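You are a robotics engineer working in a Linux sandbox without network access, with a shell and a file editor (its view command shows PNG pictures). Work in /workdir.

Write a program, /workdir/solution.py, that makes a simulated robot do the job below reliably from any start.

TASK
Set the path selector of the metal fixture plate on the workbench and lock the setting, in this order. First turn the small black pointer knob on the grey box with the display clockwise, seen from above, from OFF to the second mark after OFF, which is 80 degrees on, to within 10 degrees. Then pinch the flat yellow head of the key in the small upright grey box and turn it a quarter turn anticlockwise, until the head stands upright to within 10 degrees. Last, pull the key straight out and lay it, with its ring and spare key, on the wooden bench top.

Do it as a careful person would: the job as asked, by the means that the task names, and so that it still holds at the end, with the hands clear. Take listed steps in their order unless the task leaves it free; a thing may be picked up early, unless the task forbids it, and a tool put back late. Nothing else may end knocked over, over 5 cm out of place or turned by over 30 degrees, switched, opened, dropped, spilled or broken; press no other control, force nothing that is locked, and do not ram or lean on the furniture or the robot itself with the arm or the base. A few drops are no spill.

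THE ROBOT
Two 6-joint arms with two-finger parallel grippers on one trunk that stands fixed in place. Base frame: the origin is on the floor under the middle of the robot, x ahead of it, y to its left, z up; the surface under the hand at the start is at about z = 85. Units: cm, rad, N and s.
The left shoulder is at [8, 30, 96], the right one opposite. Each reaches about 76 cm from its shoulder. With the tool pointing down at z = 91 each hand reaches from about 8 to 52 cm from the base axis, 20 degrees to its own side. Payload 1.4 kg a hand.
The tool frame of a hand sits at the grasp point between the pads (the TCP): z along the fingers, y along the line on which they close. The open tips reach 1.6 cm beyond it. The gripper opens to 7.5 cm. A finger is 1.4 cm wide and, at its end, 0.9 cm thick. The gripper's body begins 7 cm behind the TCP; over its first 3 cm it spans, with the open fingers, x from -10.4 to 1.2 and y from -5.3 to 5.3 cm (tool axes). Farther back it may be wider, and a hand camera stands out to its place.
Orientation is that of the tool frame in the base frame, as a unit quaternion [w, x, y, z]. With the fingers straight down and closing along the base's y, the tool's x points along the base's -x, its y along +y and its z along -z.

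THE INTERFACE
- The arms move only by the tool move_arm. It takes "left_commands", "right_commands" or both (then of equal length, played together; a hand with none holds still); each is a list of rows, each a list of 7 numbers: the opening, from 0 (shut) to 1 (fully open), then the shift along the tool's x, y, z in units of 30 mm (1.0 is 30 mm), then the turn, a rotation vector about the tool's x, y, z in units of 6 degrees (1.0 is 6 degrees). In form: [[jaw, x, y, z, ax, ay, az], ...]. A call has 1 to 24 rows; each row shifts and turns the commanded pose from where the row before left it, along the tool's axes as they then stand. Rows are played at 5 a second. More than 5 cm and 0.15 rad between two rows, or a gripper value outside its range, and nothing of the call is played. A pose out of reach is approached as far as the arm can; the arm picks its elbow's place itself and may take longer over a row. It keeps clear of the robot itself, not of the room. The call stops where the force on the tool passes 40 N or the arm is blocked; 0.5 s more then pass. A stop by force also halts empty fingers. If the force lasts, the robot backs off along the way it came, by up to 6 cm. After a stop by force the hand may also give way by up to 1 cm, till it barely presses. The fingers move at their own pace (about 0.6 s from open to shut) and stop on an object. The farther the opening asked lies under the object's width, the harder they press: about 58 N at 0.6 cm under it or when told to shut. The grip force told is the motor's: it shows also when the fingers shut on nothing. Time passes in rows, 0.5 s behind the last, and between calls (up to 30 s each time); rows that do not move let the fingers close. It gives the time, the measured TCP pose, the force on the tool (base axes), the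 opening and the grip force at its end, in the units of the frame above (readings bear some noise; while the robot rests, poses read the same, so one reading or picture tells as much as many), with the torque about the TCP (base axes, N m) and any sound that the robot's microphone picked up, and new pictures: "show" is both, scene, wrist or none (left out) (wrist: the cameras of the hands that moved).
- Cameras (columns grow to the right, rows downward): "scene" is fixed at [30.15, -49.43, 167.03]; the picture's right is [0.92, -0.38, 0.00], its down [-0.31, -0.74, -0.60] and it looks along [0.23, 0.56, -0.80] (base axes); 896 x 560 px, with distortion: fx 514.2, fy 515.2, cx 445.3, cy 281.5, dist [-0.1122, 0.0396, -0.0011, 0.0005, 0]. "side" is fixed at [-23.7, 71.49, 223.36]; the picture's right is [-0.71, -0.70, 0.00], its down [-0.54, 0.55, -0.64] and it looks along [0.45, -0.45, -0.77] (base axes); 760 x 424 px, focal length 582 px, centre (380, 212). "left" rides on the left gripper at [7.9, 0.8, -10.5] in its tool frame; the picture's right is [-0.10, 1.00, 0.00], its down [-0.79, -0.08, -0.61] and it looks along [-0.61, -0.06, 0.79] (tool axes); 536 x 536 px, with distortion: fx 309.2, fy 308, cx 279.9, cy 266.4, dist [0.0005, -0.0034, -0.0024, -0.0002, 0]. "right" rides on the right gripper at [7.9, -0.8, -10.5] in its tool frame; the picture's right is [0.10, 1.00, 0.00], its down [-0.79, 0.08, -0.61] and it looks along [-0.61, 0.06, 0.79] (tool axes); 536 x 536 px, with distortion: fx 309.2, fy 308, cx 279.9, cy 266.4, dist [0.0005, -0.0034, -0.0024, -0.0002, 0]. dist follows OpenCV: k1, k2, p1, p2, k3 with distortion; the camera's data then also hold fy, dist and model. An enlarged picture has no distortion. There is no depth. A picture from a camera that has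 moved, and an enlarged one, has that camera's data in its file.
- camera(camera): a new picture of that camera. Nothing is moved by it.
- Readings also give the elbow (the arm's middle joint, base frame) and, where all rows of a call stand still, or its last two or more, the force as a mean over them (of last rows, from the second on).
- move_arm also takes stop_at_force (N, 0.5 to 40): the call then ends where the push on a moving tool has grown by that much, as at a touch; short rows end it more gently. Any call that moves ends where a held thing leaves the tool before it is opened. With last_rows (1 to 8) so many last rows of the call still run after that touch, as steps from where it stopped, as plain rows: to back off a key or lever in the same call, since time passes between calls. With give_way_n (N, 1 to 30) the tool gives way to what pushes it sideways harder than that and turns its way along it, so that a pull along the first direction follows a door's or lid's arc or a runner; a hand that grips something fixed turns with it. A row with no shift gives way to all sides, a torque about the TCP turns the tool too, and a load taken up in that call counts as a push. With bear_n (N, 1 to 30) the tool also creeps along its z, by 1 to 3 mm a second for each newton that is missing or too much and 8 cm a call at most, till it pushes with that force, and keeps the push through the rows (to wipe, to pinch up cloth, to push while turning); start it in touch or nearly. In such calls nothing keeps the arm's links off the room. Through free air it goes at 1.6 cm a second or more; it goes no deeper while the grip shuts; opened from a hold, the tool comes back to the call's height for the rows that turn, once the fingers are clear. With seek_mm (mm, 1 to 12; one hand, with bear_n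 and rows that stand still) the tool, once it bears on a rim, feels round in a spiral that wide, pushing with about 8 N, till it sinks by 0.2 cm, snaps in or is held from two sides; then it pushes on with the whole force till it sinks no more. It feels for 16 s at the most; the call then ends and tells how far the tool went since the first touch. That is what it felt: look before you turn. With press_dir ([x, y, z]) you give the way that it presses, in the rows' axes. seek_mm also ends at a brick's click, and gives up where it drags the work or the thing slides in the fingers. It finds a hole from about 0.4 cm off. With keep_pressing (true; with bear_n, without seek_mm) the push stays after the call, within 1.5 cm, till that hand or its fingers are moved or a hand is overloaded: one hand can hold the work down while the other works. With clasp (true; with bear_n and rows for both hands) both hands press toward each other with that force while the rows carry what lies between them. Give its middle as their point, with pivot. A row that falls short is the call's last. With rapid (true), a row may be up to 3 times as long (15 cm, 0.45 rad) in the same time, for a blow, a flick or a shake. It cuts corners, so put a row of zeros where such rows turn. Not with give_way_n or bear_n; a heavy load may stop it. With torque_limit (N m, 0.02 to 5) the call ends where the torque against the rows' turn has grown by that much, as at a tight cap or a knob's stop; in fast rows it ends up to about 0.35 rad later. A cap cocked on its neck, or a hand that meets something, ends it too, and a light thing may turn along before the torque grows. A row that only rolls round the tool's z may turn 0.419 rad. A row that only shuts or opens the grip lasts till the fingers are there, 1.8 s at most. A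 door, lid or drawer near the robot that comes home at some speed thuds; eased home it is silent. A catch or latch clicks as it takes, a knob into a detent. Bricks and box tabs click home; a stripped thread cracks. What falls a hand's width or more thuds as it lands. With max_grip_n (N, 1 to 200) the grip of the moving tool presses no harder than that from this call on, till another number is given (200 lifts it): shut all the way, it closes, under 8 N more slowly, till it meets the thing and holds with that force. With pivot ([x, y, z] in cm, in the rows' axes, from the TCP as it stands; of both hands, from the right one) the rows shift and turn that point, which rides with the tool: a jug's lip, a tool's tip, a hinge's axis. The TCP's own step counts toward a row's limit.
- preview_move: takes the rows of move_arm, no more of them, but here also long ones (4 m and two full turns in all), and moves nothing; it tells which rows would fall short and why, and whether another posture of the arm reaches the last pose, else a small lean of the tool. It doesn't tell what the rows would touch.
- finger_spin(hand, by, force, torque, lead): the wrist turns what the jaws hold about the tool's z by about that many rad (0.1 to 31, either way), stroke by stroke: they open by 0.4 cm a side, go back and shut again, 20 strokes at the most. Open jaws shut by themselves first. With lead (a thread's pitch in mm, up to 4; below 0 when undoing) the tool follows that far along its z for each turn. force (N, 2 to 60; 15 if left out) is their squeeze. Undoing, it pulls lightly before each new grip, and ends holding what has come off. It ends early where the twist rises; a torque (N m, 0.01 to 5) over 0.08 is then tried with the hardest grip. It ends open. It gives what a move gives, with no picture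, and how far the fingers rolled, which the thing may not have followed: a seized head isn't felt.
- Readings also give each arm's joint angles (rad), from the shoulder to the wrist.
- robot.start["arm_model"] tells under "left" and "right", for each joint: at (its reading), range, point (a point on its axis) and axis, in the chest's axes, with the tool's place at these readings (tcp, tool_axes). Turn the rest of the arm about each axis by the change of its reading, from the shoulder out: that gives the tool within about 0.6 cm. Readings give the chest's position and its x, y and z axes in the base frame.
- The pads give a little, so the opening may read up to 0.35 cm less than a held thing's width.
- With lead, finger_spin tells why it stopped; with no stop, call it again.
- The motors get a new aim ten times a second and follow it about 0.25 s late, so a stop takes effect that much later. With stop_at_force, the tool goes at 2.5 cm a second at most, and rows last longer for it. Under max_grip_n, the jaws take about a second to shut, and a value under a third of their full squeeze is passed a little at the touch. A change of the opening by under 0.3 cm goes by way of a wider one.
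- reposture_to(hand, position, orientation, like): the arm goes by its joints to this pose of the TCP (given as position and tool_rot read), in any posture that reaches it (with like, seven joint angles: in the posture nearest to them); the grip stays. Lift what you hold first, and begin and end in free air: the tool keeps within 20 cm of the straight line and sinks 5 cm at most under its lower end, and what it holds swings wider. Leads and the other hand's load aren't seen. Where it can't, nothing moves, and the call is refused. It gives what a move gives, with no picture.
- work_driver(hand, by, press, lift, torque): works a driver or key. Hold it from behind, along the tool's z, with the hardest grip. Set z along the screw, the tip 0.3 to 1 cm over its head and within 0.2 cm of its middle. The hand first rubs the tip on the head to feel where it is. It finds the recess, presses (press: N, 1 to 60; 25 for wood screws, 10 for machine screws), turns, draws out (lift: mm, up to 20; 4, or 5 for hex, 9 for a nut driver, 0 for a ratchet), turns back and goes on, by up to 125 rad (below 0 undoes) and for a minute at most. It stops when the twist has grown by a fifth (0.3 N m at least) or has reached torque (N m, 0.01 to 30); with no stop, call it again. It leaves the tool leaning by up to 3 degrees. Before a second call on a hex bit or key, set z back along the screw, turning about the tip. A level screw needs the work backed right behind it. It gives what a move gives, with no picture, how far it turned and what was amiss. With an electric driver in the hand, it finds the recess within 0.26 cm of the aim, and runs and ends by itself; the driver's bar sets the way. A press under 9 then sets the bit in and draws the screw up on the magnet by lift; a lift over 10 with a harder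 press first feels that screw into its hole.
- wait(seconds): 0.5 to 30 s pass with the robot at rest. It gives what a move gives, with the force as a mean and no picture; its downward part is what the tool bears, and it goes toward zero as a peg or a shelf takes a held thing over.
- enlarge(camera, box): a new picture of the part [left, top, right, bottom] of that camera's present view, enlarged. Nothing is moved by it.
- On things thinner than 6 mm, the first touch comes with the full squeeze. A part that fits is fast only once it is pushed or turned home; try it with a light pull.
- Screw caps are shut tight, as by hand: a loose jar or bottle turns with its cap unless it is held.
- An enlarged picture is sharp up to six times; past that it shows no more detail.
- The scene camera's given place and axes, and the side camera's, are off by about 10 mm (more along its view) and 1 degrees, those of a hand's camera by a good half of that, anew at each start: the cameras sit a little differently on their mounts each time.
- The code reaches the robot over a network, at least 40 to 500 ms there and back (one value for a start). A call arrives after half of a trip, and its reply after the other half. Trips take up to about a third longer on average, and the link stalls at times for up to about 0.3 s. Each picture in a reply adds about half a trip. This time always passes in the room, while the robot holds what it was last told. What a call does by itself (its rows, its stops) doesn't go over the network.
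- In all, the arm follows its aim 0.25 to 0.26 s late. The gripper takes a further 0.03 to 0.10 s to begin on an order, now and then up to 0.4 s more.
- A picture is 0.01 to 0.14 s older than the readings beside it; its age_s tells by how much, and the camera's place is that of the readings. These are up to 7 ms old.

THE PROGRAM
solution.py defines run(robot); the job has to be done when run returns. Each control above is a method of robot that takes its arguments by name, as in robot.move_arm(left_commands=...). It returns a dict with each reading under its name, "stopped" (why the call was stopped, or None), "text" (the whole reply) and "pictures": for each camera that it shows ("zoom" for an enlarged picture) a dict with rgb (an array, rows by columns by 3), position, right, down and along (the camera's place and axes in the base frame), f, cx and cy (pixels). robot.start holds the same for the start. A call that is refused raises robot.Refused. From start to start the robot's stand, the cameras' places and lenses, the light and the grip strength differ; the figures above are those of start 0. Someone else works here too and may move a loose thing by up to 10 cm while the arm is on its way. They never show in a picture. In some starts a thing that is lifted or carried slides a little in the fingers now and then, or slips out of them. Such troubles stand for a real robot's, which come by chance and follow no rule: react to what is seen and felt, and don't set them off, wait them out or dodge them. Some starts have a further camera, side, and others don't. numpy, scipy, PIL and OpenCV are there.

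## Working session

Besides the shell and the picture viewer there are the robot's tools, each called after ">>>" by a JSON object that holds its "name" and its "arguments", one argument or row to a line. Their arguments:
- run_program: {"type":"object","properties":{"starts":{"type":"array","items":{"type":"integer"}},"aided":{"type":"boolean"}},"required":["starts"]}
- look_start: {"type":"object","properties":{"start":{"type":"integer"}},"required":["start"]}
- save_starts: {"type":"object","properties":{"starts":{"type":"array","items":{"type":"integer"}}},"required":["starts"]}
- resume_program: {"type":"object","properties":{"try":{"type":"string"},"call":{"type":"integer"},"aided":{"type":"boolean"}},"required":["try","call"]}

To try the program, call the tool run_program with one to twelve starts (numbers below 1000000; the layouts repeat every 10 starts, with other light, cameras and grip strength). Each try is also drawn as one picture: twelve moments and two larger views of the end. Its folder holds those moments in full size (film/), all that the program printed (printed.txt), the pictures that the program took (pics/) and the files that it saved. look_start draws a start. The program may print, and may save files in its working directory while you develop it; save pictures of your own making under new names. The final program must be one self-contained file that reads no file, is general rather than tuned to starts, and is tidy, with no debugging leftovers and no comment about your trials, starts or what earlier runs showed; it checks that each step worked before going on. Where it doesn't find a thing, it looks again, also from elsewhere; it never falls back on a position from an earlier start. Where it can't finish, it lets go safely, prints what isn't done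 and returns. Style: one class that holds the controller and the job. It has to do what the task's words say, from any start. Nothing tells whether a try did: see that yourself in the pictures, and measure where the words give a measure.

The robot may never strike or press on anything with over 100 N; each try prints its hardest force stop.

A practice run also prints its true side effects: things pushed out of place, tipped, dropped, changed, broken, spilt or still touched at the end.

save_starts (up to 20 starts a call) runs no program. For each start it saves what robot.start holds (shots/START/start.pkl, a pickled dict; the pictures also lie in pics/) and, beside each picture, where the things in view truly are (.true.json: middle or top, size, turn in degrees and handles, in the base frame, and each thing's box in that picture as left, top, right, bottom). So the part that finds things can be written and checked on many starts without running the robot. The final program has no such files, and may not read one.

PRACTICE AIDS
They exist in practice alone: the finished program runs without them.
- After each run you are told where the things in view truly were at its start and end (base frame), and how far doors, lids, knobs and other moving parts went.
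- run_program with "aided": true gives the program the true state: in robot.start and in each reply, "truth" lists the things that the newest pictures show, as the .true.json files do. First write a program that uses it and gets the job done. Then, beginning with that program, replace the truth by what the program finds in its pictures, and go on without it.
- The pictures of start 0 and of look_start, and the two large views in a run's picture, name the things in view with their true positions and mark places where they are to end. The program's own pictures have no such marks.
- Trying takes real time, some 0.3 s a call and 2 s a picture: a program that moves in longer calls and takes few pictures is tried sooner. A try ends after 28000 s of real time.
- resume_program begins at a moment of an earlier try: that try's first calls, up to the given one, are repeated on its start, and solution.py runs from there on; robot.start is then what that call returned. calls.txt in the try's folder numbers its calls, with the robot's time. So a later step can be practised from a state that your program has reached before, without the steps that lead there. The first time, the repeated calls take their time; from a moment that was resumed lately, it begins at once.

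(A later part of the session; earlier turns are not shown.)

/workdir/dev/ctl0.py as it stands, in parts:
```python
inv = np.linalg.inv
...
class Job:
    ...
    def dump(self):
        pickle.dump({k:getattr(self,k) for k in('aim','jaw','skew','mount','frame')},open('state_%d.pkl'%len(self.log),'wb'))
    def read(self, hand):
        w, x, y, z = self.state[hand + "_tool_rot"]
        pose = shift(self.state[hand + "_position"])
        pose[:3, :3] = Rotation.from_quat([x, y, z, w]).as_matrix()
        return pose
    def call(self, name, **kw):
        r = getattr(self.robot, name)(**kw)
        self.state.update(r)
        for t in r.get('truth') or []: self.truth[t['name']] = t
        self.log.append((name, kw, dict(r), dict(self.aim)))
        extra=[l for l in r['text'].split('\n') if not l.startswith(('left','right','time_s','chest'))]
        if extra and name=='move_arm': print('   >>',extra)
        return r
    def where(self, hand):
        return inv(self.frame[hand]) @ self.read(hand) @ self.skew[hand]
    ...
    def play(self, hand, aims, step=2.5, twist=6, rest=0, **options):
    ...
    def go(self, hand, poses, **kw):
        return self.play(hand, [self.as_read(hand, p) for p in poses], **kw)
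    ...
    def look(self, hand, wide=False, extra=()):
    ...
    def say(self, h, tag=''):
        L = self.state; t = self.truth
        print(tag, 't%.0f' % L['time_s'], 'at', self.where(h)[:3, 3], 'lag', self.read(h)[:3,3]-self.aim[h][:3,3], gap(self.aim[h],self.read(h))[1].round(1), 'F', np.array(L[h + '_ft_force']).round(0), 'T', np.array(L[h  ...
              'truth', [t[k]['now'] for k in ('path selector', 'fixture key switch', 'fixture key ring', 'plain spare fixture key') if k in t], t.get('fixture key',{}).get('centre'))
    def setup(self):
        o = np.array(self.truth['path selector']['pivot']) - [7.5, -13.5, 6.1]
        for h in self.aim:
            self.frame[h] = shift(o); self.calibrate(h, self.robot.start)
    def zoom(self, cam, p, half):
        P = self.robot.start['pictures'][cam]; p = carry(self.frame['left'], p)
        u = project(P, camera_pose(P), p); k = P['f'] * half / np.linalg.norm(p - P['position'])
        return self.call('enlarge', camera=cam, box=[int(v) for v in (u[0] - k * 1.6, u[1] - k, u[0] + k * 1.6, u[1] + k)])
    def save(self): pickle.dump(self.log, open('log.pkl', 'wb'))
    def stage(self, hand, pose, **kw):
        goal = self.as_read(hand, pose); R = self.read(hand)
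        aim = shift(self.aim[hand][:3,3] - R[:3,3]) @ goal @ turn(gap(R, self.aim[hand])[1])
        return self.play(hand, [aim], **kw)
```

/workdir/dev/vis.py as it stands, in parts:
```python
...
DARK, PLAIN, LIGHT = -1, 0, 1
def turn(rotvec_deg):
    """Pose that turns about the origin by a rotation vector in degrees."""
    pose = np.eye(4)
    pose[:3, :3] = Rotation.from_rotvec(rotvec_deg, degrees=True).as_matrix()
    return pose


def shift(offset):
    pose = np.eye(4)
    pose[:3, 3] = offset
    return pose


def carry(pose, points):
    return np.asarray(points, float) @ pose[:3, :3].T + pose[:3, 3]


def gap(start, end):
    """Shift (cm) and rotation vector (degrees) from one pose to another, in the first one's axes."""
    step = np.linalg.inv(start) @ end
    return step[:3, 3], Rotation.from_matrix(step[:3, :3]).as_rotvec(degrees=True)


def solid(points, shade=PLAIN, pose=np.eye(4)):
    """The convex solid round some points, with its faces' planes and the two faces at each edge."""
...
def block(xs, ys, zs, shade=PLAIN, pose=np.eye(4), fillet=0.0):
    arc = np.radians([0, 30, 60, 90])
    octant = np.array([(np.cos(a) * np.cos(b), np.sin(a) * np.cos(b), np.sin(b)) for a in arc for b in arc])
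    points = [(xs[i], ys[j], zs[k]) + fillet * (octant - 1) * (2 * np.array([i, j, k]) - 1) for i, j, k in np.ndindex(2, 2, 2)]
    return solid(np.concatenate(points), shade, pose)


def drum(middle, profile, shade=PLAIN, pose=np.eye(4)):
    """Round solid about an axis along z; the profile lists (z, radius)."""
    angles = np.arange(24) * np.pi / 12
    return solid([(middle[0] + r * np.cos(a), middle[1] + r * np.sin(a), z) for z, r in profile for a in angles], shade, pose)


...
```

```bash
cd /workdir; cat dev/fix.py; cat dev/ctl0.py; cat dev/e3.py; cat dev/e4.py; cat dev/model.py; cat dev/m2.json
```

```text
# The fixture in its own frame (cm): origin on the bench under the middle of the plate's front edge,
# x away from the robot, y to its left, z up.
POSTS = [(6.5, 16, 7.5), (20.5, 15, 17.5), (10.5, 6, 11.5), (22, 2, 22.5), (5.5, -4, 6.5), (17.5, -6, 14.5)]
LABELS = [(3.6, 16), (17.6, 15), (10.5, 2.42), (19.1, 2), (2.6, -4), (14.6, -6)]
KNOB = shift((7.5, -13.5, 0))
KEYHOLE = shift((0, 6, 9.12))
KEY_HEAD = [(-1.4, -0.6), (-0.9, -1.03), (0.28, -1.03), (0.72, -0.4), (0.72, 0.4), (0.28, 1.03), (-0.9, 1.03), (-1.4, 0.6)]


def fixture_solids():
    solids = [
        block((0.09, 26.86), (-21.9, 21.9), (0, 1.62)),
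        block((3.15, 6.65), (2.9, 9.1), (1.62, 12.0)),
        drum((0, 0), 1.3, (1.6, 3.15), DARK, KEYHOLE @ turn((0, 90, 0))),
        block((3.13, 23.82), (-20.89, -10.16), (1.62, 6.02)),
        block((13.09, 17.13), (-20.13, -10.88), (6.02, 6.35), DARK),
        block((13.61, 16.61), (-19.8, -11.21), (6.35, 6.36), LIGHT),
        drum((6, -18.8), 1.43, (6.02, 6.87), DARK),
        drum((6, -18.8), 1.09, (6.87, 7.0), LIGHT),
        drum((0, 0), 1.34, (6.02, 6.72), DARK, KNOB),
    ]
    for x, y, top in POSTS:
        solids += [
            drum((x, y), 1.58, (1.62, 2.11)),
            drum((x, y), 0.89, (2.11, top - 2.88)),
            drum((x, y), 1.78, (top - 2.88, top - 1.11), DARK),
            drum((x, y), 1.39, (top - 0.48, top)),
        ]
    solids += [block((x - 0.8, x + 0.8), (y - 1.5, y + 1.5), (1.62, 1.64), LIGHT) for x, y in LABELS]
    solids += [drum((x, y), 0.67, (1.62, 1.87), DARK) for x in (1.48, 25.47) for y in (-20.5, 20.5)]
    return solids


def knob_bar(heading):
    return block((-1.6, 1.6), (-0.38, 0.38), (6.72, 7.95), DARK, KNOB @ turn((0, 0, heading)))


def key_head(angle):
    return prism(KEY_HEAD, -0.19, 0.19, PLAIN, KEYHOLE @ turn((-angle, 0, 0)))


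def tool_pose(position, heading, dip):
    """Tool at a place, fingers closing level, pointing along a heading and so many degrees below level."""
    return shift(position) @ turn((0, 0, heading)) @ turn((0, 90 + dip, 0))


inv = np.linalg.inv
np.set_printoptions(precision=2,suppress=True,linewidth=170)
import pickle
class Job:
    def __init__(self, robot):
        self.robot = robot
        self.state = dict(robot.start)
        self.solids = fixture_solids()
        self.aim = {h: self.read(h) for h in ("left", "right")}
        self.jaw = {h: 1.0 for h in self.aim}
        self.skew = {h: np.eye(4) for h in self.aim}
        self.mount = {}
        self.frame = {}
        self.log = []
        self.truth = {t['name']: t for t in robot.start.get('truth', [])}
    def dump(self):
        pickle.dump({k:getattr(self,k) for k in('aim','jaw','skew','mount','frame')},open('state_%d.pkl'%len(self.log),'wb'))
    def read(self, hand):
        w, x, y, z = self.state[hand + "_tool_rot"]
        pose = shift(self.state[hand + "_position"])
        pose[:3, :3] = Rotation.from_quat([x, y, z, w]).as_matrix()
        return pose
    def call(self, name, **kw):
        r = getattr(self.robot, name)(**kw)
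        self.state.update(r)
        for t in r.get('truth') or []: self.truth[t['name']] = t
        self.log.append((name, kw, dict(r), dict(self.aim)))
        extra=[l for l in r['text'].split('\n') if not l.startswith(('left','right','time_s','chest'))]
        if extra and name=='move_arm': print('   >>',extra)
        return r
    def where(self, hand):
        return inv(self.frame[hand]) @ self.read(hand) @ self.skew[hand]
    def as_read(self, hand, pose):
        return self.frame[hand] @ pose @ inv(self.skew[hand])
    def play(self, hand, aims, step=2.5, twist=6, rest=0, **options):
        rows = []
        start = self.aim[hand]
        for end in aims:
            move, spin = gap(start, end)
            n = int(max(1, np.ceil(np.linalg.norm(move) / step), np.ceil(np.linalg.norm(spin) / twist)))
            rows += [[self.jaw[hand], *(move / n) @ turn(spin * k / n)[:3, :3] / 3, *spin / n / 6] for k in range(n)]
            start = end
        rows += [[self.jaw[hand], 0, 0, 0, 0, 0, 0]] * rest
        self.aim[hand] = start
        for k in range(0, len(rows), 24):
            reply = self.call("move_arm", **{hand + "_commands": np.array(rows[k:k + 24]).tolist()}, **options)
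            if reply["stopped"]:
                print('STOPPED',reply['stopped'])
                self.aim[hand] = self.read(hand)
                return reply["stopped"]
    def go(self, hand, poses, **kw):
        return self.play(hand, [self.as_read(hand, p) for p in poses], **kw)
    def settle(self, hand, pose, tol=0.1, tries=10):
        goal = self.as_read(hand, pose); errs=[]
        for _ in range(tries):
            move, spin = gap(self.read(hand), goal)
            errs.append(goal[:3,3]-self.read(hand)[:3,3])
            if np.linalg.norm(move) < tol and np.linalg.norm(spin) < 0.7: break
            self.play(hand, [self.aim[hand] @ shift(move) @ turn(spin)])
        print('  settle',' '.join('(%d %d %d)'%tuple(np.round(e*100)) for e in errs),spin)
    def calibrate(self, hand, start):
        P = start["pictures"][hand]
        self.mount[hand], q = align(P, inv(self.read(hand)) @ camera_pose(P), finger_edges(start[hand + "_gripper_width"]), (.5, .35), (10, 8, 5, 3, 2, 1, 1))
    def look(self, hand, wide=False, extra=()):
        P = self.call("camera", camera=hand)["pictures"][hand]
        w = self.state[hand + "_gripper_width"]; M = self.mount[hand]
        T = self.where(hand); cam = T @ M
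        S = self.solids + list(extra)
        smp = outline(S, cam[:3, 3], P["f"], gripper_solids(T, w))
        if wide:
            c = max((align(P, cam @ turn((a, b, 0)), smp, (1, 4), (8, 5, 3, 2, 1), cam) for a in range(-6,7,3) for b in range(-6,7,3)), key=lambda r: r[1])[0]
            smp = outline(S, c[:3, 3], P["f"], gripper_solids(c @ inv(M), w))
            c, q = align(P, c, smp, (1, 4), (3, 2, 1, 1), cam)
        else:
            c, q = max((align(P, cam, smp, (.4, 1.5), b) for b in ((6, 4, 3, 2, 1, 1),(3,2,1,1))), key=lambda r: r[1])
        T2 = c @ inv(M)
        print('  look', hand[0], 'q%.2f' % q, 'n', within(P, project(P, c, smp[:, :3])).sum(), 'at', T2[:3, 3], 'd', T2[:3, 3] - T[:3, 3], gap(T, T2)[1], end=' ')
        self.log[-1][2]['cam']=c; self.log[-1][2]['smp']=smp
        if q > 0.4:
            R = self.read(hand)
            self.frame[hand] = shift(R[:3, 3] - carry(self.frame[hand], T2[:3, 3])) @ self.frame[hand]
            self.skew[hand] = turn(gap(R, self.frame[hand] @ T2)[1])
        print('skew',gap(np.eye(4),self.skew[hand])[1])
        return P, c
    def say(self, h, tag=''):
        L = self.state; t = self.truth
        print(tag, 't%.0f' % L['time_s'], 'at', self.where(h)[:3, 3], 'lag', self.read(h)[:3,3]-self.aim[h][:3,3], gap(self.aim[h],self.read(h))[1].round(1), 'F', np.array(L[h + '_ft_force']).round(0), 'T', np.array(L[h + '_ft_torque']), 'w', L[h + '_gripper_width'], L[h + '_gripper_force'],
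              'truth', [t[k]['now'] for k in ('path selector', 'fixture key switch', 'fixture key ring', 'plain spare fixture key') if k in t], t.get('fixture key',{}).get('centre'))
    def setup(self):
        o = np.array(self.truth['path selector']['pivot']) - [7.5, -13.5, 6.1]
        for h in self.aim:
            self.frame[h] = shift(o); self.calibrate(h, self.robot.start)
    def zoom(self, cam, p, half):
        P = self.robot.start['pictures'][cam]; p = carry(self.frame['left'], p)
        u = project(P, camera_pose(P), p); k = P['f'] * half / np.linalg.norm(p - P['position'])
        return self.call('enlarge', camera=cam, box=[int(v) for v in (u[0] - k * 1.6, u[1] - k, u[0] + k * 1.6, u[1] + k)])
    def save(self): pickle.dump(self.log, open('log.pkl', 'wb'))
    def stage(self, hand, pose, **kw):
        goal = self.as_read(hand, pose); R = self.read(hand)
        aim = shift(self.aim[hand][:3,3] - R[:3,3]) @ goal @ turn(gap(R, self.aim[hand])[1])
        return self.play(hand, [aim], **kw)
def run(robot):
    j=Job(robot); j.setup(); h='right'
    try:
        grip=lambda hd,up=0,back=0: KNOB@turn((0,0,hd))@tool_pose((-0.3-back,0,8.15+up),0,21)
        j.go(h,[shift((0,0,10))@j.where(h),grip(30,11,9)]); j.say(h)
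        j.look(h,True,[knob_bar(60)])
        j.jaw[h]=0.4
        j.go(h,[grip(50,7,2)]); j.look(h,False,[knob_bar(60)])
        j.go(h,[grip(50,2.5)]); j.settle(h,grip(50,2.5)); j.look(h,False,[knob_bar(60)])
        j.settle(h,grip(50,2.5))
        j.play(h,[shift((0,0,-2.2))@j.aim[h]],step=.5); j.settle(h,grip(50)); j.say(h,'down'); j.look(h,False,[knob_bar(60)])
        j.zoom('scene',(7.5,-13.5,7),6)
        j.jaw[h]=0; j.play(h,[],rest=1,max_grip_n=20); j.play(h,[],rest=3,show='scene'); j.say(h,'shut')
        base=j.aim[h]; g0=j.as_read(h,grip(50))
        for a,b in((50,30),(30,10),(10,-10),(-10,-20)):
            j.go(h,[grip(x) for x in np.linspace(a,b,6)[1:]],show='scene'); j.say(h,b)
        j.look(h)
        j.jaw[h]=0.35; j.play(h,[],rest=2)
        j.go(h,[grip(-20,4)],step=1); j.look(h); j.say(h)
        j.go(h,[grip(0,11,9)]); j.look(h); j.say(h)
        j.zoom('scene',(7.5,-13.5,7),6)
        r=robot.preview_move(right_commands=[[1,0,0,4,0,0,0],[1,0,0,4,0,0,0],[1,0,0,-4,0,0,0]]); print(r)
        r=robot.preview_move(right_commands=[[1,0,0,-1,0,0,0]]); print(r)
    finally: j.save()
def run(robot):
    j=Job(robot); j.setup(); h='left'; AL=20
    try:
        def grip(ang,back=0,out=0): return KEYHOLE@turn((90-ang,0,0))@tool_pose((-0.1-out,0,0),0,AL)@shift((0,0,-1.3-back))
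        K=[key_head(0)]
        j.go(h,[shift((0,0,10))@j.where(h),shift((0,0,6))@grip(60,10)]); j.say(h)
        j.look(h,True,K)
        j.jaw[h]=0.2
        j.go(h,[grip(0,9)]); j.look(h,True,K)
        for b in (6,3.5,2):
            j.stage(h,grip(0,b),step=1); j.look(h,False,K); j.say(h,b); print('    err',*gap(grip(0,b),j.where(h)))
        j.zoom('scene',(-1,6,8),4.5)
        for b in (1,0.5,0):
            j.stage(h,grip(0,b),step=.5,stop_at_force=8); j.look(h,False,K); j.zoom('scene',(-1,6,8),4.5); j.say(h,b); print('    err',*gap(grip(0,b),j.where(h)))
        j.jaw[h]=0; j.play(h,[],rest=1); j.play(h,[],rest=3); j.look(h,False,K); j.zoom('scene',(-1,6,8),4.5); j.say(h,'shut'); print('    err',*gap(grip(0,b),j.where(h)))
        j.call('enlarge',camera='left',box=[210,160,350,300])
        j.dump()
    finally: j.save()
from vis import *
M0=dict(px0=0.05,px1=26.9,py=21.9,pz=1.6,kx0=3.1,kx1=6.7,ky=3.15,kz=12.1,kf=0.25,br=1.4,br2=1.2,bx2=2.1,bx=1.5,
 dx0=3.05,dx1=23.9,dy0=-20.95,dy1=-10.05,dz=6.1,df=0.35,ex0=13.09,ex1=17.13,ey0=-20.13,ey1=-10.88,ez=6.35,sb=0.52,sby=.33,
 cr=1.48,cr2=1.4,cz=6.87,cyr=1.09,sr=1.38,sr2=1.33,sz=6.72,pr=0.89,colr=1.8,colr2=1.65,c0=1.0,c1=2.9,capr=1.39,cap=0.48,fr=1.58,fz=2.11,
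 lx=2.9,lw=0.8,ll=1.5,l3y=2.42,kb=1.6,kbw=0.45,kbf=.15,kbz=8.0,kzc=9.1,hr=1.05,hx0=-1.4,hz=0.2)
POSTS=[(6.5,16,7.5),(20.5,15,17.5),(10.5,6,11.5),(22,2,22.5),(5.5,-4,6.5),(17.5,-6,14.5)]
def solids(m,hd=60):
    g=type('g',(),m)
    S=[block((g.px0,g.px1),(-g.py,g.py),(0,g.pz)),block((g.kx0,g.kx1),(6-g.ky,6+g.ky),(g.pz,g.kz),fillet=g.kf),
       drum((0,0),[(g.bx,g.br2),(g.bx2,g.br),(g.kx0,g.br)],DARK,shift((0,6,g.kzc))@turn((0,90,0))),
       block((g.dx0,g.dx1),(g.dy0,g.dy1),(g.pz,g.dz),fillet=g.df),block((g.ex0,g.ex1),(g.ey0,g.ey1),(g.dz,g.ez),DARK),
       block((g.ex0+g.sb,g.ex1-g.sb),(g.ey0+g.sby,g.ey1-g.sby),(g.ez,g.ez+.01),LIGHT),
       drum((6,-18.8),[(g.dz,g.cr),(g.cz,g.cr2)],DARK),drum((6,-18.8),[(g.cz,g.cyr),(7,g.cyr)],LIGHT),drum((7.5,-13.5),[(g.dz,g.sr),(g.sz,g.sr2)],DARK),
       block((-g.kb,g.kb),(-g.kbw,g.kbw),(g.sz,g.kbz),DARK,shift((7.5,-13.5,0))@turn((0,0,hd)),g.kbf),
       solid([(x,y*s,z) for x,y in[(g.hx0,.6),(-.9,g.hr),(.28,g.hr),(.72,.4)] for s in(1,-1) for z in(-g.hz,g.hz)],PLAIN,shift((0,6,g.kzc)))]
    for x,y,z in POSTS:
        S+=[drum((x,y),[(g.fz,g.pr),(z-g.c1,g.pr)]),drum((x,y),[(z-g.c1,g.colr),(z-g.c0-.2,g.colr),(z-g.c0,g.colr2)],DARK),drum((x,y),[(z-g.cap,g.capr),(z,g.capr)]),drum((x,y),[(g.pz,g.fr),(g.fz,g.fr)]),
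            block((-g.lw,g.lw),(-g.ll,g.ll),(g.pz,g.pz+.01),LIGHT,shift((10.5,g.l3y,0) if z==11.5 else (x-g.lx,y,0)))]
    return S
def draw(P,cam,smp,k=1,col=(255,0,0),im=None):
    if im is None:
        im=cv2.resize(P['rgb'],None,fx=k,fy=k,interpolation=cv2.INTER_CUBIC); im=(255*(im/255.)**0.75).astype(np.uint8)
    for u in project(P,cam,smp[:,:3]):
        if within(P,u,0): cv2.circle(im,(int(((u[0]+.5)*k-.5)*16),int(((u[1]+.5)*k-.5)*16)),14,col,-1,cv2.LINE_AA,4)
    return im
def origin(s): return np.array([[63,5,85],[58,0,85],[58,5,85]][[0,1,2,0,1,2,0,1,2,0][s%10]],float)
{"px0": 0.0926499670563266, "px1": 26.85940967425853, "py": 21.88150400938904, "pz": 1.652028127605921, "kx0": 3.11566399623262, "kx1": 6.702361092007745, "ky": 3.209055706077458, "kz": 12.14930645832115, "kf": 0.3154706863823027, "br": 1.3235434354378617, "br2": 1.131193071434741, "bx2": 1.9535362878000615, "bx": 1.3902988503152496, "dx0": 3.002540892900529, "dx1": 23.99570057130298, "dy0": -20.98714372921561, "dy1": -10.017085664764661, "dz": 6.157688114633837, "df": 0.5357991088420195, "ex0": 13.034893332577512, "ex1": 17.155876699738368, "ey0": -20.15230047157035, "ey1": -10.858297347442267, "ez": 6.3473418789782174, "sb": 0.5620442410652666, "sby": 0.34617516779919405, "cr": 1.5083267640881937, "cr2": 1.3997880463425243, "cz": 6.90395631813611, "cyr": 1.0977127266097932, "sr": 1.3879104891668805, "sr2": 1.3798907379422856, "sz": 6.68312153668418, "pr": 0.8895305817271095, "colr": 1.7841596192748568, "colr2": 0.8328987854302223, "c0": 0.9395099862508038, "c1": 2.8680987949095385, "capr": 1.3862571130815038, "cap": 0.47892848280761025, "fr": 1.5850733025141388, "fz": 2.1066174433713374, "lx": 2.8851776487235816, "lw": 0.8055505315046259, "ll": 1.503198230724639, "l3y": 2.416288610386539, "kb":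 1.6735461590684744, "kbw": 0.440548891010642, "kbf": 0.30775952385835714, "kbz": 8.03301705441447, "kzc": 9.143230782868859, "hr": 1.0218343176482436, "hx0": -1.3930759394547, "hz": 0.18331732265361822}
```

```bash
cd /workdir; ls; ls runs; cat dev/show.py dev/chk.py dev/trk.py dev/kin.py dev/mont.py; ls shots/0 shots/0/pics; cat shots/0/pics/000_scene.true.json | head -c 5000
```

```text
dev
pics
runs
shots
solution.py
start0
002_start10
002_start14
003_start0
004_start14
004_start18
004_start3
005_start3
006_start13
import sys,pickle
from model import *
L=pickle.load(open(f'../runs/{sys.argv[1]}/log.pkl','rb')); cols=int(sys.argv[2]); H=int(sys.argv[3]); ims=[]
for n,kw,r,a in L:
    if 'cam' in r: ims.append(draw(r['pictures'][kw['camera']],r['cam'],r['smp'])[:H])
if len(sys.argv)>4: ims=[ims[int(i)] for i in sys.argv[4:]]
while len(ims)%cols: ims.append(ims[0]*0)
cv2.imwrite('/tmp/m.png',np.vstack([np.hstack(ims[i:i+cols]) for i in range(0,len(ims),cols)])[...,::-1])
import sys,pickle
exec(open('vis.py').read()); exec(open('fix.py').read())
from model import draw,origin
from trk import mount,readpose
inv=np.linalg.inv
run=sys.argv[1]; s=int(run.split('start')[1]); h=sys.argv[2]
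L=pickle.load(open(f'../runs/{run}/log.pkl','rb'))
S0=pickle.load(open(f'../shots/{s}/start.pkl','rb')); M=mount(S0,h); S=fixture_solids()
P=S0['pictures']['scene']; cam=shift(-origin(s))@camera_pose(P); smp=outline(S,cam[:3,3],P['f'])
sc,q=max((align(P,cam@turn((a,b,0)),smp,(1,1),(5,3,2,1),cam) for a in(-1,0,1) for b in(-1,0,1)),key=lambda r:r[1])
ims=[]; ims2=[]
for n,kw,r,a in L:
    if n=='move_arm': w=r[h+'_gripper_width']
    if 'cam' in r:
        T=r['cam']@inv(M); Ph=r['pictures'][h]
        c,q=align(Ph,M,finger_edges(w),(.05,.01),(2,1,1)); d=[gap(M,c)[0]]
        for half in(slice(0,63),slice(63,126)):
            sn,nn,off,st=find_edges(Ph,M,finger_edges(w)[half],4); o=off[np.arange(len(off)),st.argmax(1)]; d.append(np.array([np.median(o[:30]),np.median(o[38:41]),np.median(o[41:])]))
        print(w,q,*d)
    if n=='enlarge' and kw['camera']=='scene':
        Z=r['pictures']['zoom']; SS=S+([key_head(0)] if h=='left' else [])
        smp=outline(SS,sc[:3,3],Z['f'],gripper_solids(T,w)); c,q=align(Z,sc,smp,(.02,.3),(6,4,2,1.5))
        im=draw(Z,c,smp[::2]); F=finger_edges(w); F[:,:3]=carry(T,F[:,:3]); ims.append(draw(Z,c,F,1,(0,255,0),im)[130:480,150:750])
cv2.imwrite('/tmp/m.png',np.hstack([ims[int(i)] for i in sys.argv[3:]])[...,::-1])
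from model import *
import pickle,json,sys,time
from lib import quat
np.set_printoptions(precision=2,suppress=True,linewidth=170)
def readpose(r,h): T=shift(r[h+'_position']); T[:3,:3]=quat(r[h+'_tool_rot']); return T
def mount(S,h):
    P=S['pictures'][h]; nom=np.linalg.inv(readpose(S,h))@camera_pose(P)
    return align(P,nom,finger_edges(S[h+'_gripper_width']),(.5,.35),(10,8,5,3,2,1,1))[0]
if __name__=='__main__':
    s=0; S0=pickle.load(open(f'../shots/{s}/start.pkl','rb')); S=solids(json.load(open('m1.json')))
    ims=[]
    for tag,r in pickle.load(open('../runs/003_start0/log.pkl','rb')):
        for h in('left','right'):
            if h not in r.get('pictures',{}): continue
            P=r['pictures'][h]; M=mount(S0,h); T=shift(-origin(s))@readpose(r,h); cam=T@M
            smp=outline(S,cam[:3,3],P['f'],gripper_solids(T,r[h+'_gripper_width']))
            t=time.time()
            res=sorted((align(P,cam@turn((a,b,0)),smp,(1,4),(8,5,3,2,1),cam) for a in(-4,0,4) for b in(-4,0,4)),key=lambda r:-r[1])
            c=res[0][0]; smp=outline(S,c[:3,3],P['f'],gripper_solids(c@np.linalg.inv(M),r[h+'_gripper_width']))
            c,q=align(P,c,smp,(1,4),(3,2,1,1),cam); T2=c@np.linalg.inv(M)
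            print(tag,h,np.array([x[1] for x in res]),round(q,2),within(P,project(P,c,smp[:,:3])).sum(),'dp',T2[:3,3]-T[:3,3],'tool',*gap(T,T2),(np.linalg.inv(readpose(r,h))@camera_pose(P))[:3,3])
            ims.append(draw(P,c,smp)[:330])
    ims.append(ims[0]*0)
    cv2.imwrite('/tmp/m.png',np.vstack([np.hstack(ims[:3]),np.hstack(ims[3:6])])[...,::-1])
import numpy as np, pickle
from scipy.spatial.transform import Rotation as Rot
from scipy.optimize import least_squares
S=pickle.load(open('/workdir/shots/0/start.pkl','rb'))
def fk(hand,q,S=S,pts=False):
    m=S['arm_model'][hand]
    R=np.eye(3); t=np.zeros(3); P=[]
    for i in range(7):
        a=np.array(m['axis'][i]); p=np.array(m['point'][i])
        P.append(R@p+t)
        if not a.any(): continue
        r=Rot.from_rotvec(a/np.linalg.norm(a)*(q[i]-m['at'][i])).as_matrix()
        t=t+R@(p-r@p); R=R@r
    c=np.array(S['chest position'])
    T=np.array(m['tool_axes']).T
    if pts: return np.array(P)+c
    return R@np.array(m['tcp'])+t+c, R@T
def ik(hand,p,R,q0=None):
    m=S['arm_model'][hand]; idx=[0,1,3,4,5,6]
    rg=np.array(m['range'])[idx]
    q0=np.array(m['at'] if q0 is None else q0)
    def f(x):
        q=np.zeros(7); q[idx]=x
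        pp,RR=fk(hand,q)
        return np.r_[pp-p,20*Rot.from_matrix(RR@R.T).as_rotvec()]
    r=least_squares(f,np.clip(q0[idx],rg[:,0]+1e-3,rg[:,1]-1e-3),bounds=(rg[:,0],rg[:,1]))
    q=np.zeros(7); q[idx]=r.x
    return q,np.linalg.norm(r.fun)
def tool(head,dip,roll=0):
    # heading, dip below the horizontal, roll about z (deg)
    R0=np.array([[0,0,1],[0,1,0],[-1,0,0]],float)
    return Rot.from_euler('ZY',[head,dip],degrees=True).as_matrix()@R0@Rot.from_euler('z',roll,degrees=True).as_matrix()
if __name__=='__main__':
    np.set_printoptions(precision=2,suppress=True,linewidth=150)
    for kp in ([70.5,-8.5,92.4],[65.5,-13.5,92.4]):
      for dip in (10,20,30,40,50):
        out=[]
        for h in (70,60,50,40,30,20,10,0,-10,-20,-30):
            q,e=ik('right',np.array(kp),tool(h,dip))
            out.append('%5.2f'%q[3] if e<0.05 else ' x%3.1f'%e)
        print(kp,dip,' '.join(out))
    for kp in ([62.6,11,94.1],[57.6,6,94.1]):
      for hand in ('left','right'):
       for al in (0,15,30,45):
        print(kp,hand,al)
        for ang in (90,45,0):
            R=Rot.from_euler('x',ang,degrees=True).as_matrix()@tool(0,al)
            q,e=ik(hand,np.array(kp),R)
            print('    ',ang,q,'%.2f'%e)
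import sys
from PIL import Image
# mont.py out cols width files...
out,cols,w=sys.argv[1],int(sys.argv[2]),int(sys.argv[3]); fs=sys.argv[4:]
ims=[Image.open(f).convert('RGB') for f in fs]
ims=[i.resize((w,int(i.height*w/i.width)),Image.LANCZOS) for i in ims]
h=max(i.height for i in ims); rows=(len(ims)+cols-1)//cols
W=Image.new('RGB',(w*cols,h*rows))
for k,i in enumerate(ims): W.paste(i,((k%cols)*w,(k//cols)*h))
W.save(out)
shots/0:
pics
start.pkl

shots/0/pics:
000_left.json
000_left.png
000_left.true.json
000_right.json
000_right.png
000_right.true.json
000_scene.json
000_scene.png
000_scene.true.json
000_side.json
000_side.png
000_side.true.json
{"time_s": 0.0, "things": [{"name": "path selector", "centre": [70.5, -8.5, 91.9], "handles": [[70.5, -8.5, 92.4]], "moves": "turns", "axis": [0.0, 0.0, -1.0], "pivot": [70.5, -8.5, 91.1], "now": 0.0, "shut_open": [0.0, 120.0], "box": [549, 293, 565, 312]}, {"name": "fixture key switch", "centre": [65.1, 11.0, 94.1], "moves": "turns", "axis": [1.0, 0.0, 0.0], "pivot": [66.1, 11.0, 94.1], "now": 90.0, "shut_open": [0.0, 90.0], "box": [478, 224, 483, 232]}, {"name": "plain spare fixture key", "centre": [62.1, 11.1, 90.9], "moves": "turns", "axis": [0.0, -1.0, -0.02], "pivot": [62.1, 11.0, 91.9], "now": 0.0, "shut_open": [0.0, 80.0], "box": [464, 236, 474, 252]}, {"name": "fixture key ring", "centre": [62.1, 11.0, 93.0], "moves": "turns", "axis": [-1.0, 0.0, 0.0], "pivot": [62.1, 11.0, 94.1], "now": 88.7, "shut_open": [0.0, 360.0]}, {"name": "fixture key", "centre": [63.7, 11.0, 94.1], "size": [0.4, 2.1, 4.3], "yaw": -3.0, "tilt": 90, "foot_top_z": [93.9, 94.3], "box": [466, 225, 480, 236]}, {"name": "left bench drawer", "centre": [56.3, 11.7, 70.3], "handles": [[34.2, 11.7, 74.0]], "moves": "slides", "axis": [-1.0, 0.0, 0.0], "now":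 0.0, "shut_open": [0.0, 40.0], "box": [327, 289, 366, 372]}, {"name": "pointer stand", "centre": [70.0, 35.0, 88.0], "size": [6.0, 6.0, 6.0], "yaw": -90.0, "tilt": 0, "foot_top_z": [85.0, 91.0], "box": [443, 154, 469, 187]}, {"name": "teach pointer", "centre": [70.0, 34.7, 92.6], "size": [1.8, 1.8, 14.5], "yaw": -90.0, "tilt": 2, "foot_top_z": [85.4, 99.9], "box": [454, 124, 464, 161]}, {"name": "touch pad one", "centre": [69.5, 21.0, 92.1], "handles": [[69.5, 21.0, 92.5]], "moves": "slides", "axis": [0.0, 0.0, -1.0], "now": -0.0, "shut_open": [0.0, 0.5], "box": [475, 190, 489, 200]}, {"name": "parts pallet", "centre": [72.5, -35.0, 86.5], "size": [24.0, 17.0, 3.0], "yaw": -90.0, "tilt": 0, "foot_top_z": [85.0, 88.0], "box": [556, 361, 735, 543]}, {"name": "path clear button", "centre": [69.0, -13.8, 91.6], "handles": [[69.0, -13.8, 92.0]], "moves": "slides", "axis": [0.0, 0.0, -1.0], "now": -0.0, "shut_open": [0.0, 0.4], "box": [558, 324, 571, 336]}, {"name": "right bench drawer", "centre": [56.3, -57.8, 70.3], "handles": [[34.2, -57.7, 74.0]], "moves": "slides", "axis": [-1.0, 0.0, 0.0], "now": 0.0, "shut_open": [0.0, 40.0]}, {"name": "touch pad three", "centre": [73.5, 11.0, 96.1], "handles": [[73.5, 11.0, 96.5]], "moves": "slides", "axis": [0.0, 0.0, -1.0], "now": -0.0, "shut_open": [0.0, 0.5], "box": [517, 202, 532, 214]}, {"name": "touch pad five", "centre": [68.5, 1.0, 91.1], "handles": [[68.5, 1.0, 91.5]], "moves": "slides", "axis": [0.0, 0.0, -1.0], "now": -0.0, "shut_open": [0.0, 0.5], "box": [514, 263, 529, 276]}]}
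```

View /workdir/start0/pics/000_scene.png

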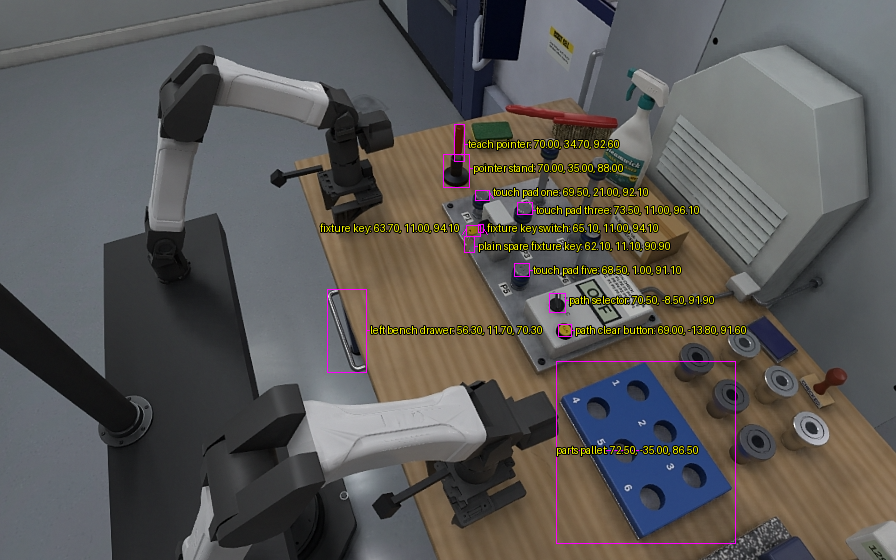

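```bash
cd /workdir/dev; cat > fix.py <<'EOF'


# The fixture in its own frame (cm): origin on the bench under the middle of the plate's front edge,
# x away from the robot, y to its left, z up.
POSTS = [(6.5, 16, 7.5), (20.5, 15, 17.5), (10.5, 6, 11.5), (22, 2, 22.5), (5.5, -4, 6.5), (17.5, -6, 14.5)]
LABELS = [(3.61, 16), (17.61, 15), (10.5, 2.42), (19.11, 2), (2.61, -4), (14.61, -6)]
BUTTON = (6, -18.8)
KNOB = shift((7.5, -13.5, 0))
KEYHOLE = shift((0, 6, 9.13))


def fixture_solids():
    solids = [
        block((0.09, 26.86), (-21.88, 21.88), (0, 1.65)),
        block((3.12, 6.7), (2.79, 9.21), (1.65, 12.15), fillet=0.32),
        drum((0, 0), [(1.39, 1.13), (1.95, 1.32), (3.12, 1.32)], DARK, KEYHOLE @ turn((0, 90, 0))),
        block((3.0, 24.0), (-20.99, -10.02), (1.65, 6.16), fillet=0.54),
        block((13.03, 17.16), (-20.15, -10.86), (6.16, 6.35), DARK),
        block((13.59, 16.6), (-19.8, -11.21), (6.35, 6.36), LIGHT),
        drum(BUTTON, [(6.16, 1.51), (6.9, 1.4)], DARK),
        drum(BUTTON, [(6.9, 1.1), (7.0, 1.1)], LIGHT),
        drum((0, 0), [(6.16, 1.39), (6.68, 1.38)], DARK, KNOB),
    ]
    for x, y, top in POSTS:
        solids += [
            drum((x, y), [(1.65, 1.59), (2.11, 1.59)]),
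            drum((x, y), [(2.11, 0.89), (top - 2.87, 0.89)]),
            drum((x, y), [(top - 2.87, 1.78), (top - 1.14, 1.78), (top - 0.94, 0.83)], DARK),
            drum((x, y), [(top - 0.48, 1.39), (top, 1.39)]),
        ]
    return solids + [block((x - 0.81, x + 0.81), (y - 1.5, y + 1.5), (1.65, 1.66), LIGHT) for x, y in LABELS]


def knob_bar(heading):
    return block((-1.67, 1.67), (-0.44, 0.44), (6.68, 8.03), DARK, KNOB @ turn((0, 0, heading)), 0.31)


def key_head(angle):
    corners = [(x, side * y, z) for x, y in [(-1.39, 0.6), (-0.9, 1.02), (0.28, 1.02), (0.72, 0.4)]
               for side in (1, -1) for z in (-0.18, 0.18)]
    return solid(corners, PLAIN, KEYHOLE @ turn((-angle, 0, 0)))


def tool_pose(position, heading, dip):
    """Tool at a place, fingers closing level, pointing along a heading and so many degrees below level."""
    return shift(position) @ turn((0, 0, heading)) @ turn((0, 90 + dip, 0))


EOF
cat > /tmp/g.py <<'EOF'
exec(open('/workdir/dev/vis.py').read()); exec(open('/workdir/dev/fix.py').read())
np.set_printoptions(precision=2,suppress=True)
for AL in (20,30):
  def grip(ang,back=0,out=0): return KEYHOLE@turn((90-ang,0,0))@tool_pose((-0.1-out,0,0),0,AL)@shift((0,0,-1.3-back))
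  T=grip(0); print(AL); print(T)
  print(carry(T,[(0.66,0,1.6),(-0.66,0,1.6),(0.66,0,0),(0.66,0,-1),(-3.46,0,-2.38),(8.6,0.8,-11.4)]))
  print(grip(90))
EOF
python3 /tmp/g.py; ls ../runs/006_start13 ../runs/006_start13/pics
```

```text
20
[[-0.34  0.    0.94 -1.32]
 [ 0.94  0.    0.34  5.56]
 [-0.    1.   -0.    9.13]
 [ 0.    0.    0.    1.  ]]
[[ -0.04   6.72   9.13]
 [  0.41   5.48   9.13]
 [ -1.55   6.18   9.13]
 [ -2.49   5.83   9.13]
 [ -2.37   1.49   9.13]
 [-14.98   9.74   9.93]]
[[-0.34  0.    0.94 -1.32]
 [ 0.    1.    0.    6.  ]
 [-0.94  0.   -0.34  9.57]
 [ 0.    0.    0.    1.  ]]
30
[[-0.5   0.    0.87 -1.23]
 [ 0.87  0.    0.5   5.35]
 [-0.    1.   -0.    9.13]
 [ 0.    0.    0.    1.  ]]
[[ -0.17   6.72   9.13]
 [  0.49   5.58   9.13]
 [ -1.56   5.92   9.13]
 [ -2.42   5.42   9.13]
 [ -1.56   1.16   9.13]
 [-15.4    7.1    9.93]]
[[-0.5   0.    0.87 -1.23]
 [ 0.    1.    0.    6.  ]
 [-0.87  0.   -0.5   9.78]
 [ 0.    0.    0.    1.  ]]
../runs/006_start13:
calls.txt
film
film.png
log.pkl
pics
printed.txt
solution.py
state_25.pkl

../runs/006_start13/pics:
000_left.json
000_left.png
000_right.json
000_right.png
000_scene.json
000_scene.png
000_side.json
000_side.png
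002_left.json
002_left.png
006_left.json
006_left.png
008_left.json
008_left.png
011_left.json
011_left.png
013_left.json
013_left.png
015_zoom.json
015_zoom.png
017_left.json
017_left.png
018_zoom.json
018_zoom.png
021_left.json
021_left.png
022_zoom.json
022_zoom.png
024_left.json
024_left.png
025_zoom.json
025_zoom.png
029_left.json
029_left.png
030_zoom.json
030_zoom.png
031_zoom.json
031_zoom.png
```

```bash
cd /workdir/runs/006_start13/pics; python3 /workdir/dev/mont.py /tmp/m.png 3 560 015_zoom.png 022_zoom.png 030_zoom.png 013_left.png 029_left.png 031_zoom.png
```

```text
(no output)
```

View /tmp/m.png

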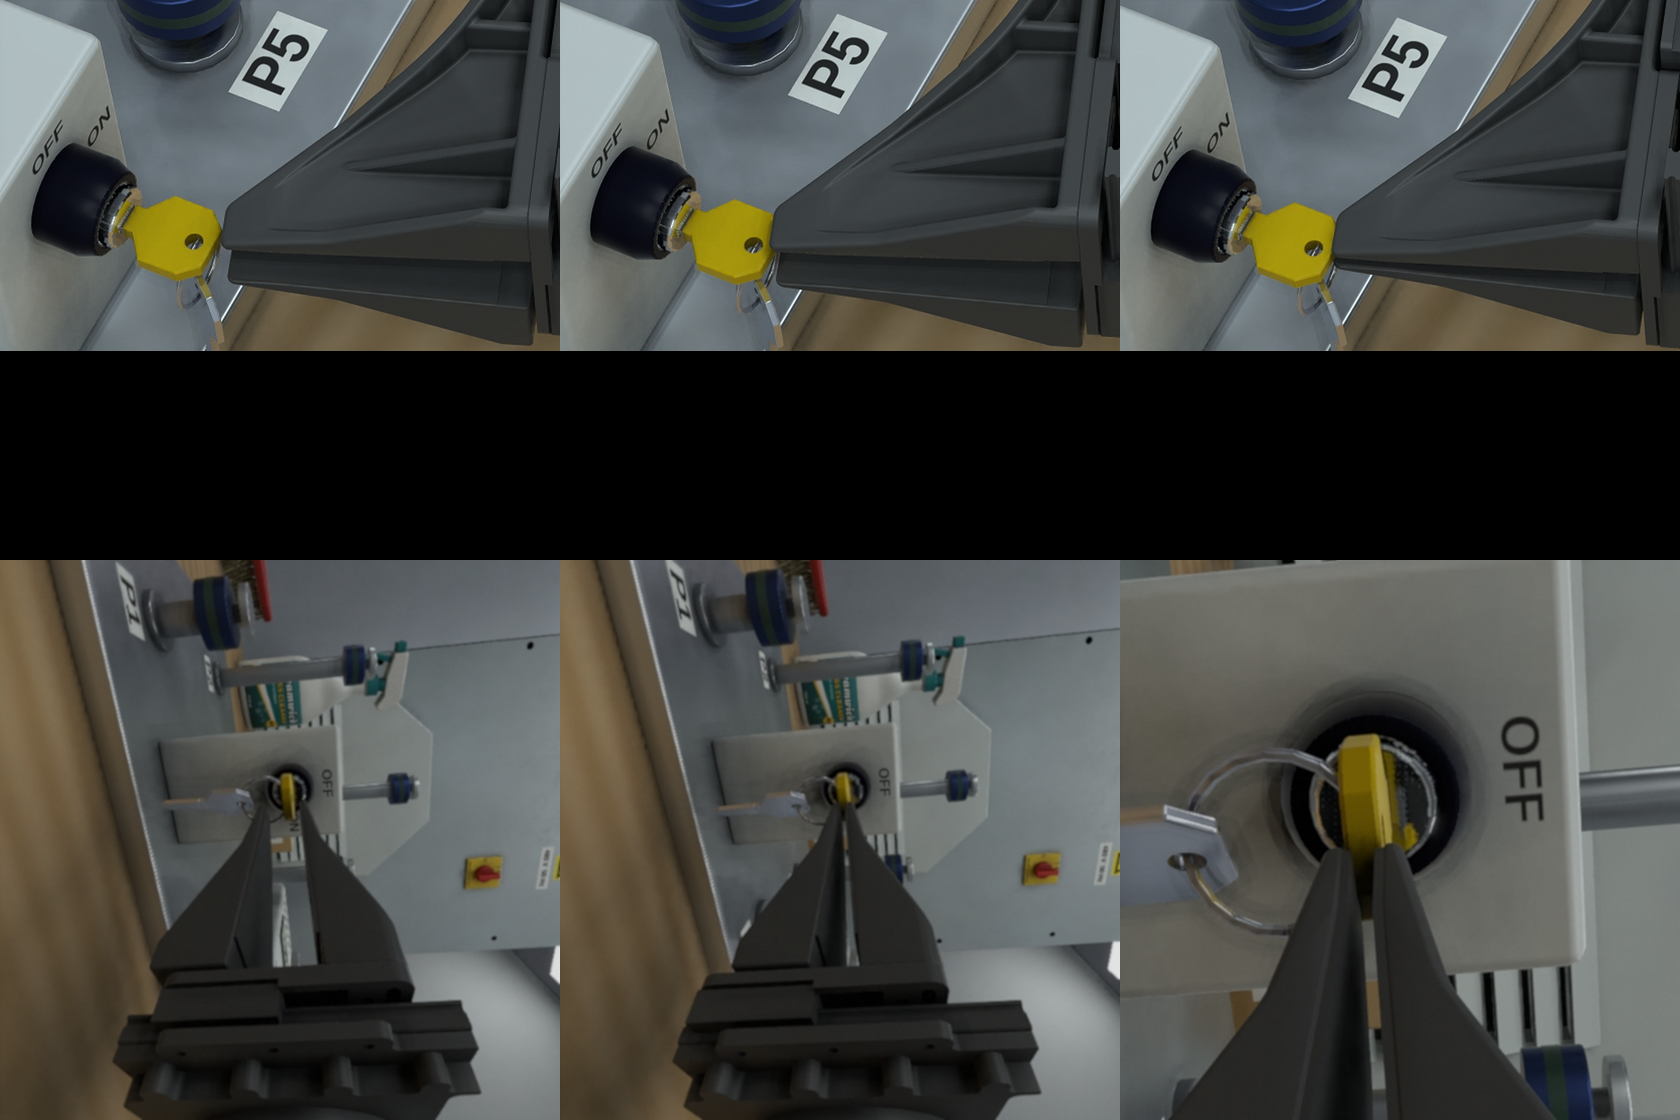

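```bash
cd /workdir/dev; cat > e5.py <<'EOF'
def run(robot):
    j=Job(robot); j.setup(); h='left'; AL=33
    try:
        def grip(ang,side=0,out=0): return KEYHOLE@turn((-ang,0,0))@shift((-0.15-out,0.0-side,0))@turn((90,0,0))@tool_pose((0,0,0),0,AL)@shift((-0.66,0,-1.6))
        K=[key_head(0)]
        print(carry(grip(0),[(0.66,0,1.6),(-0.66,0,1.6),(0.66,0,0)]))
        j.go(h,[shift((0,0,10))@j.where(h),shift((0,0,6))@grip(60,3,9)]); j.say(h)
        j.look(h,True,K)
        j.jaw[h]=0.2
        j.go(h,[grip(0,5,7)]); j.look(h,True,K)
        for s,o in ((4.5,3),(4,0.5),(3,0),(2,0)):
            j.stage(h,grip(0,s,o),step=1); j.look(h,False,K); j.say(h,s); print('    err',j.where(h)[:3,3]-grip(0,s,o)[:3,3],gap(grip(0,s,o),j.where(h))[1])
        j.zoom('scene',(-1,6,8),4.5)
        for s in (1,0.4,0):
            j.stage(h,grip(0,s),step=.5,stop_at_force=8); j.look(h,False,K); j.zoom('scene',(-1,6,8),4.5); j.say(h,s); print('    err',j.where(h)[:3,3]-grip(0,s)[:3,3],gap(grip(0,s),j.where(h))[1])
        j.jaw[h]=0; j.play(h,[],rest=1); j.play(h,[],rest=3); j.look(h,False,K); j.zoom('scene',(-1,6,8),4.5); j.say(h,'shut')
        j.call('enlarge',camera='left',box=[210,160,350,300])
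        held=j.where(h); 
        def at(a,out=0): return shift((-out,0,0))@KEYHOLE@turn((-a,0,0))@inv(KEYHOLE)@held
        for a in range(15,91,15):
            j.stage(h,at(a),twist=4); j.look(h,False,[key_head(a)]); j.say(h,a); print('    err',j.where(h)[:3,3]-at(a)[:3,3],gap(at(a),j.where(h))[1])
            if a%45==0: j.zoom('scene',(-1,6,8),4.5)
        j.call('enlarge',camera='left',box=[210,160,350,300])
        j.dump()
    finally: j.save()
EOF
cat vis.py fix.py ctl0.py e5.py > ../solution.py
```

```text
(no output)
```

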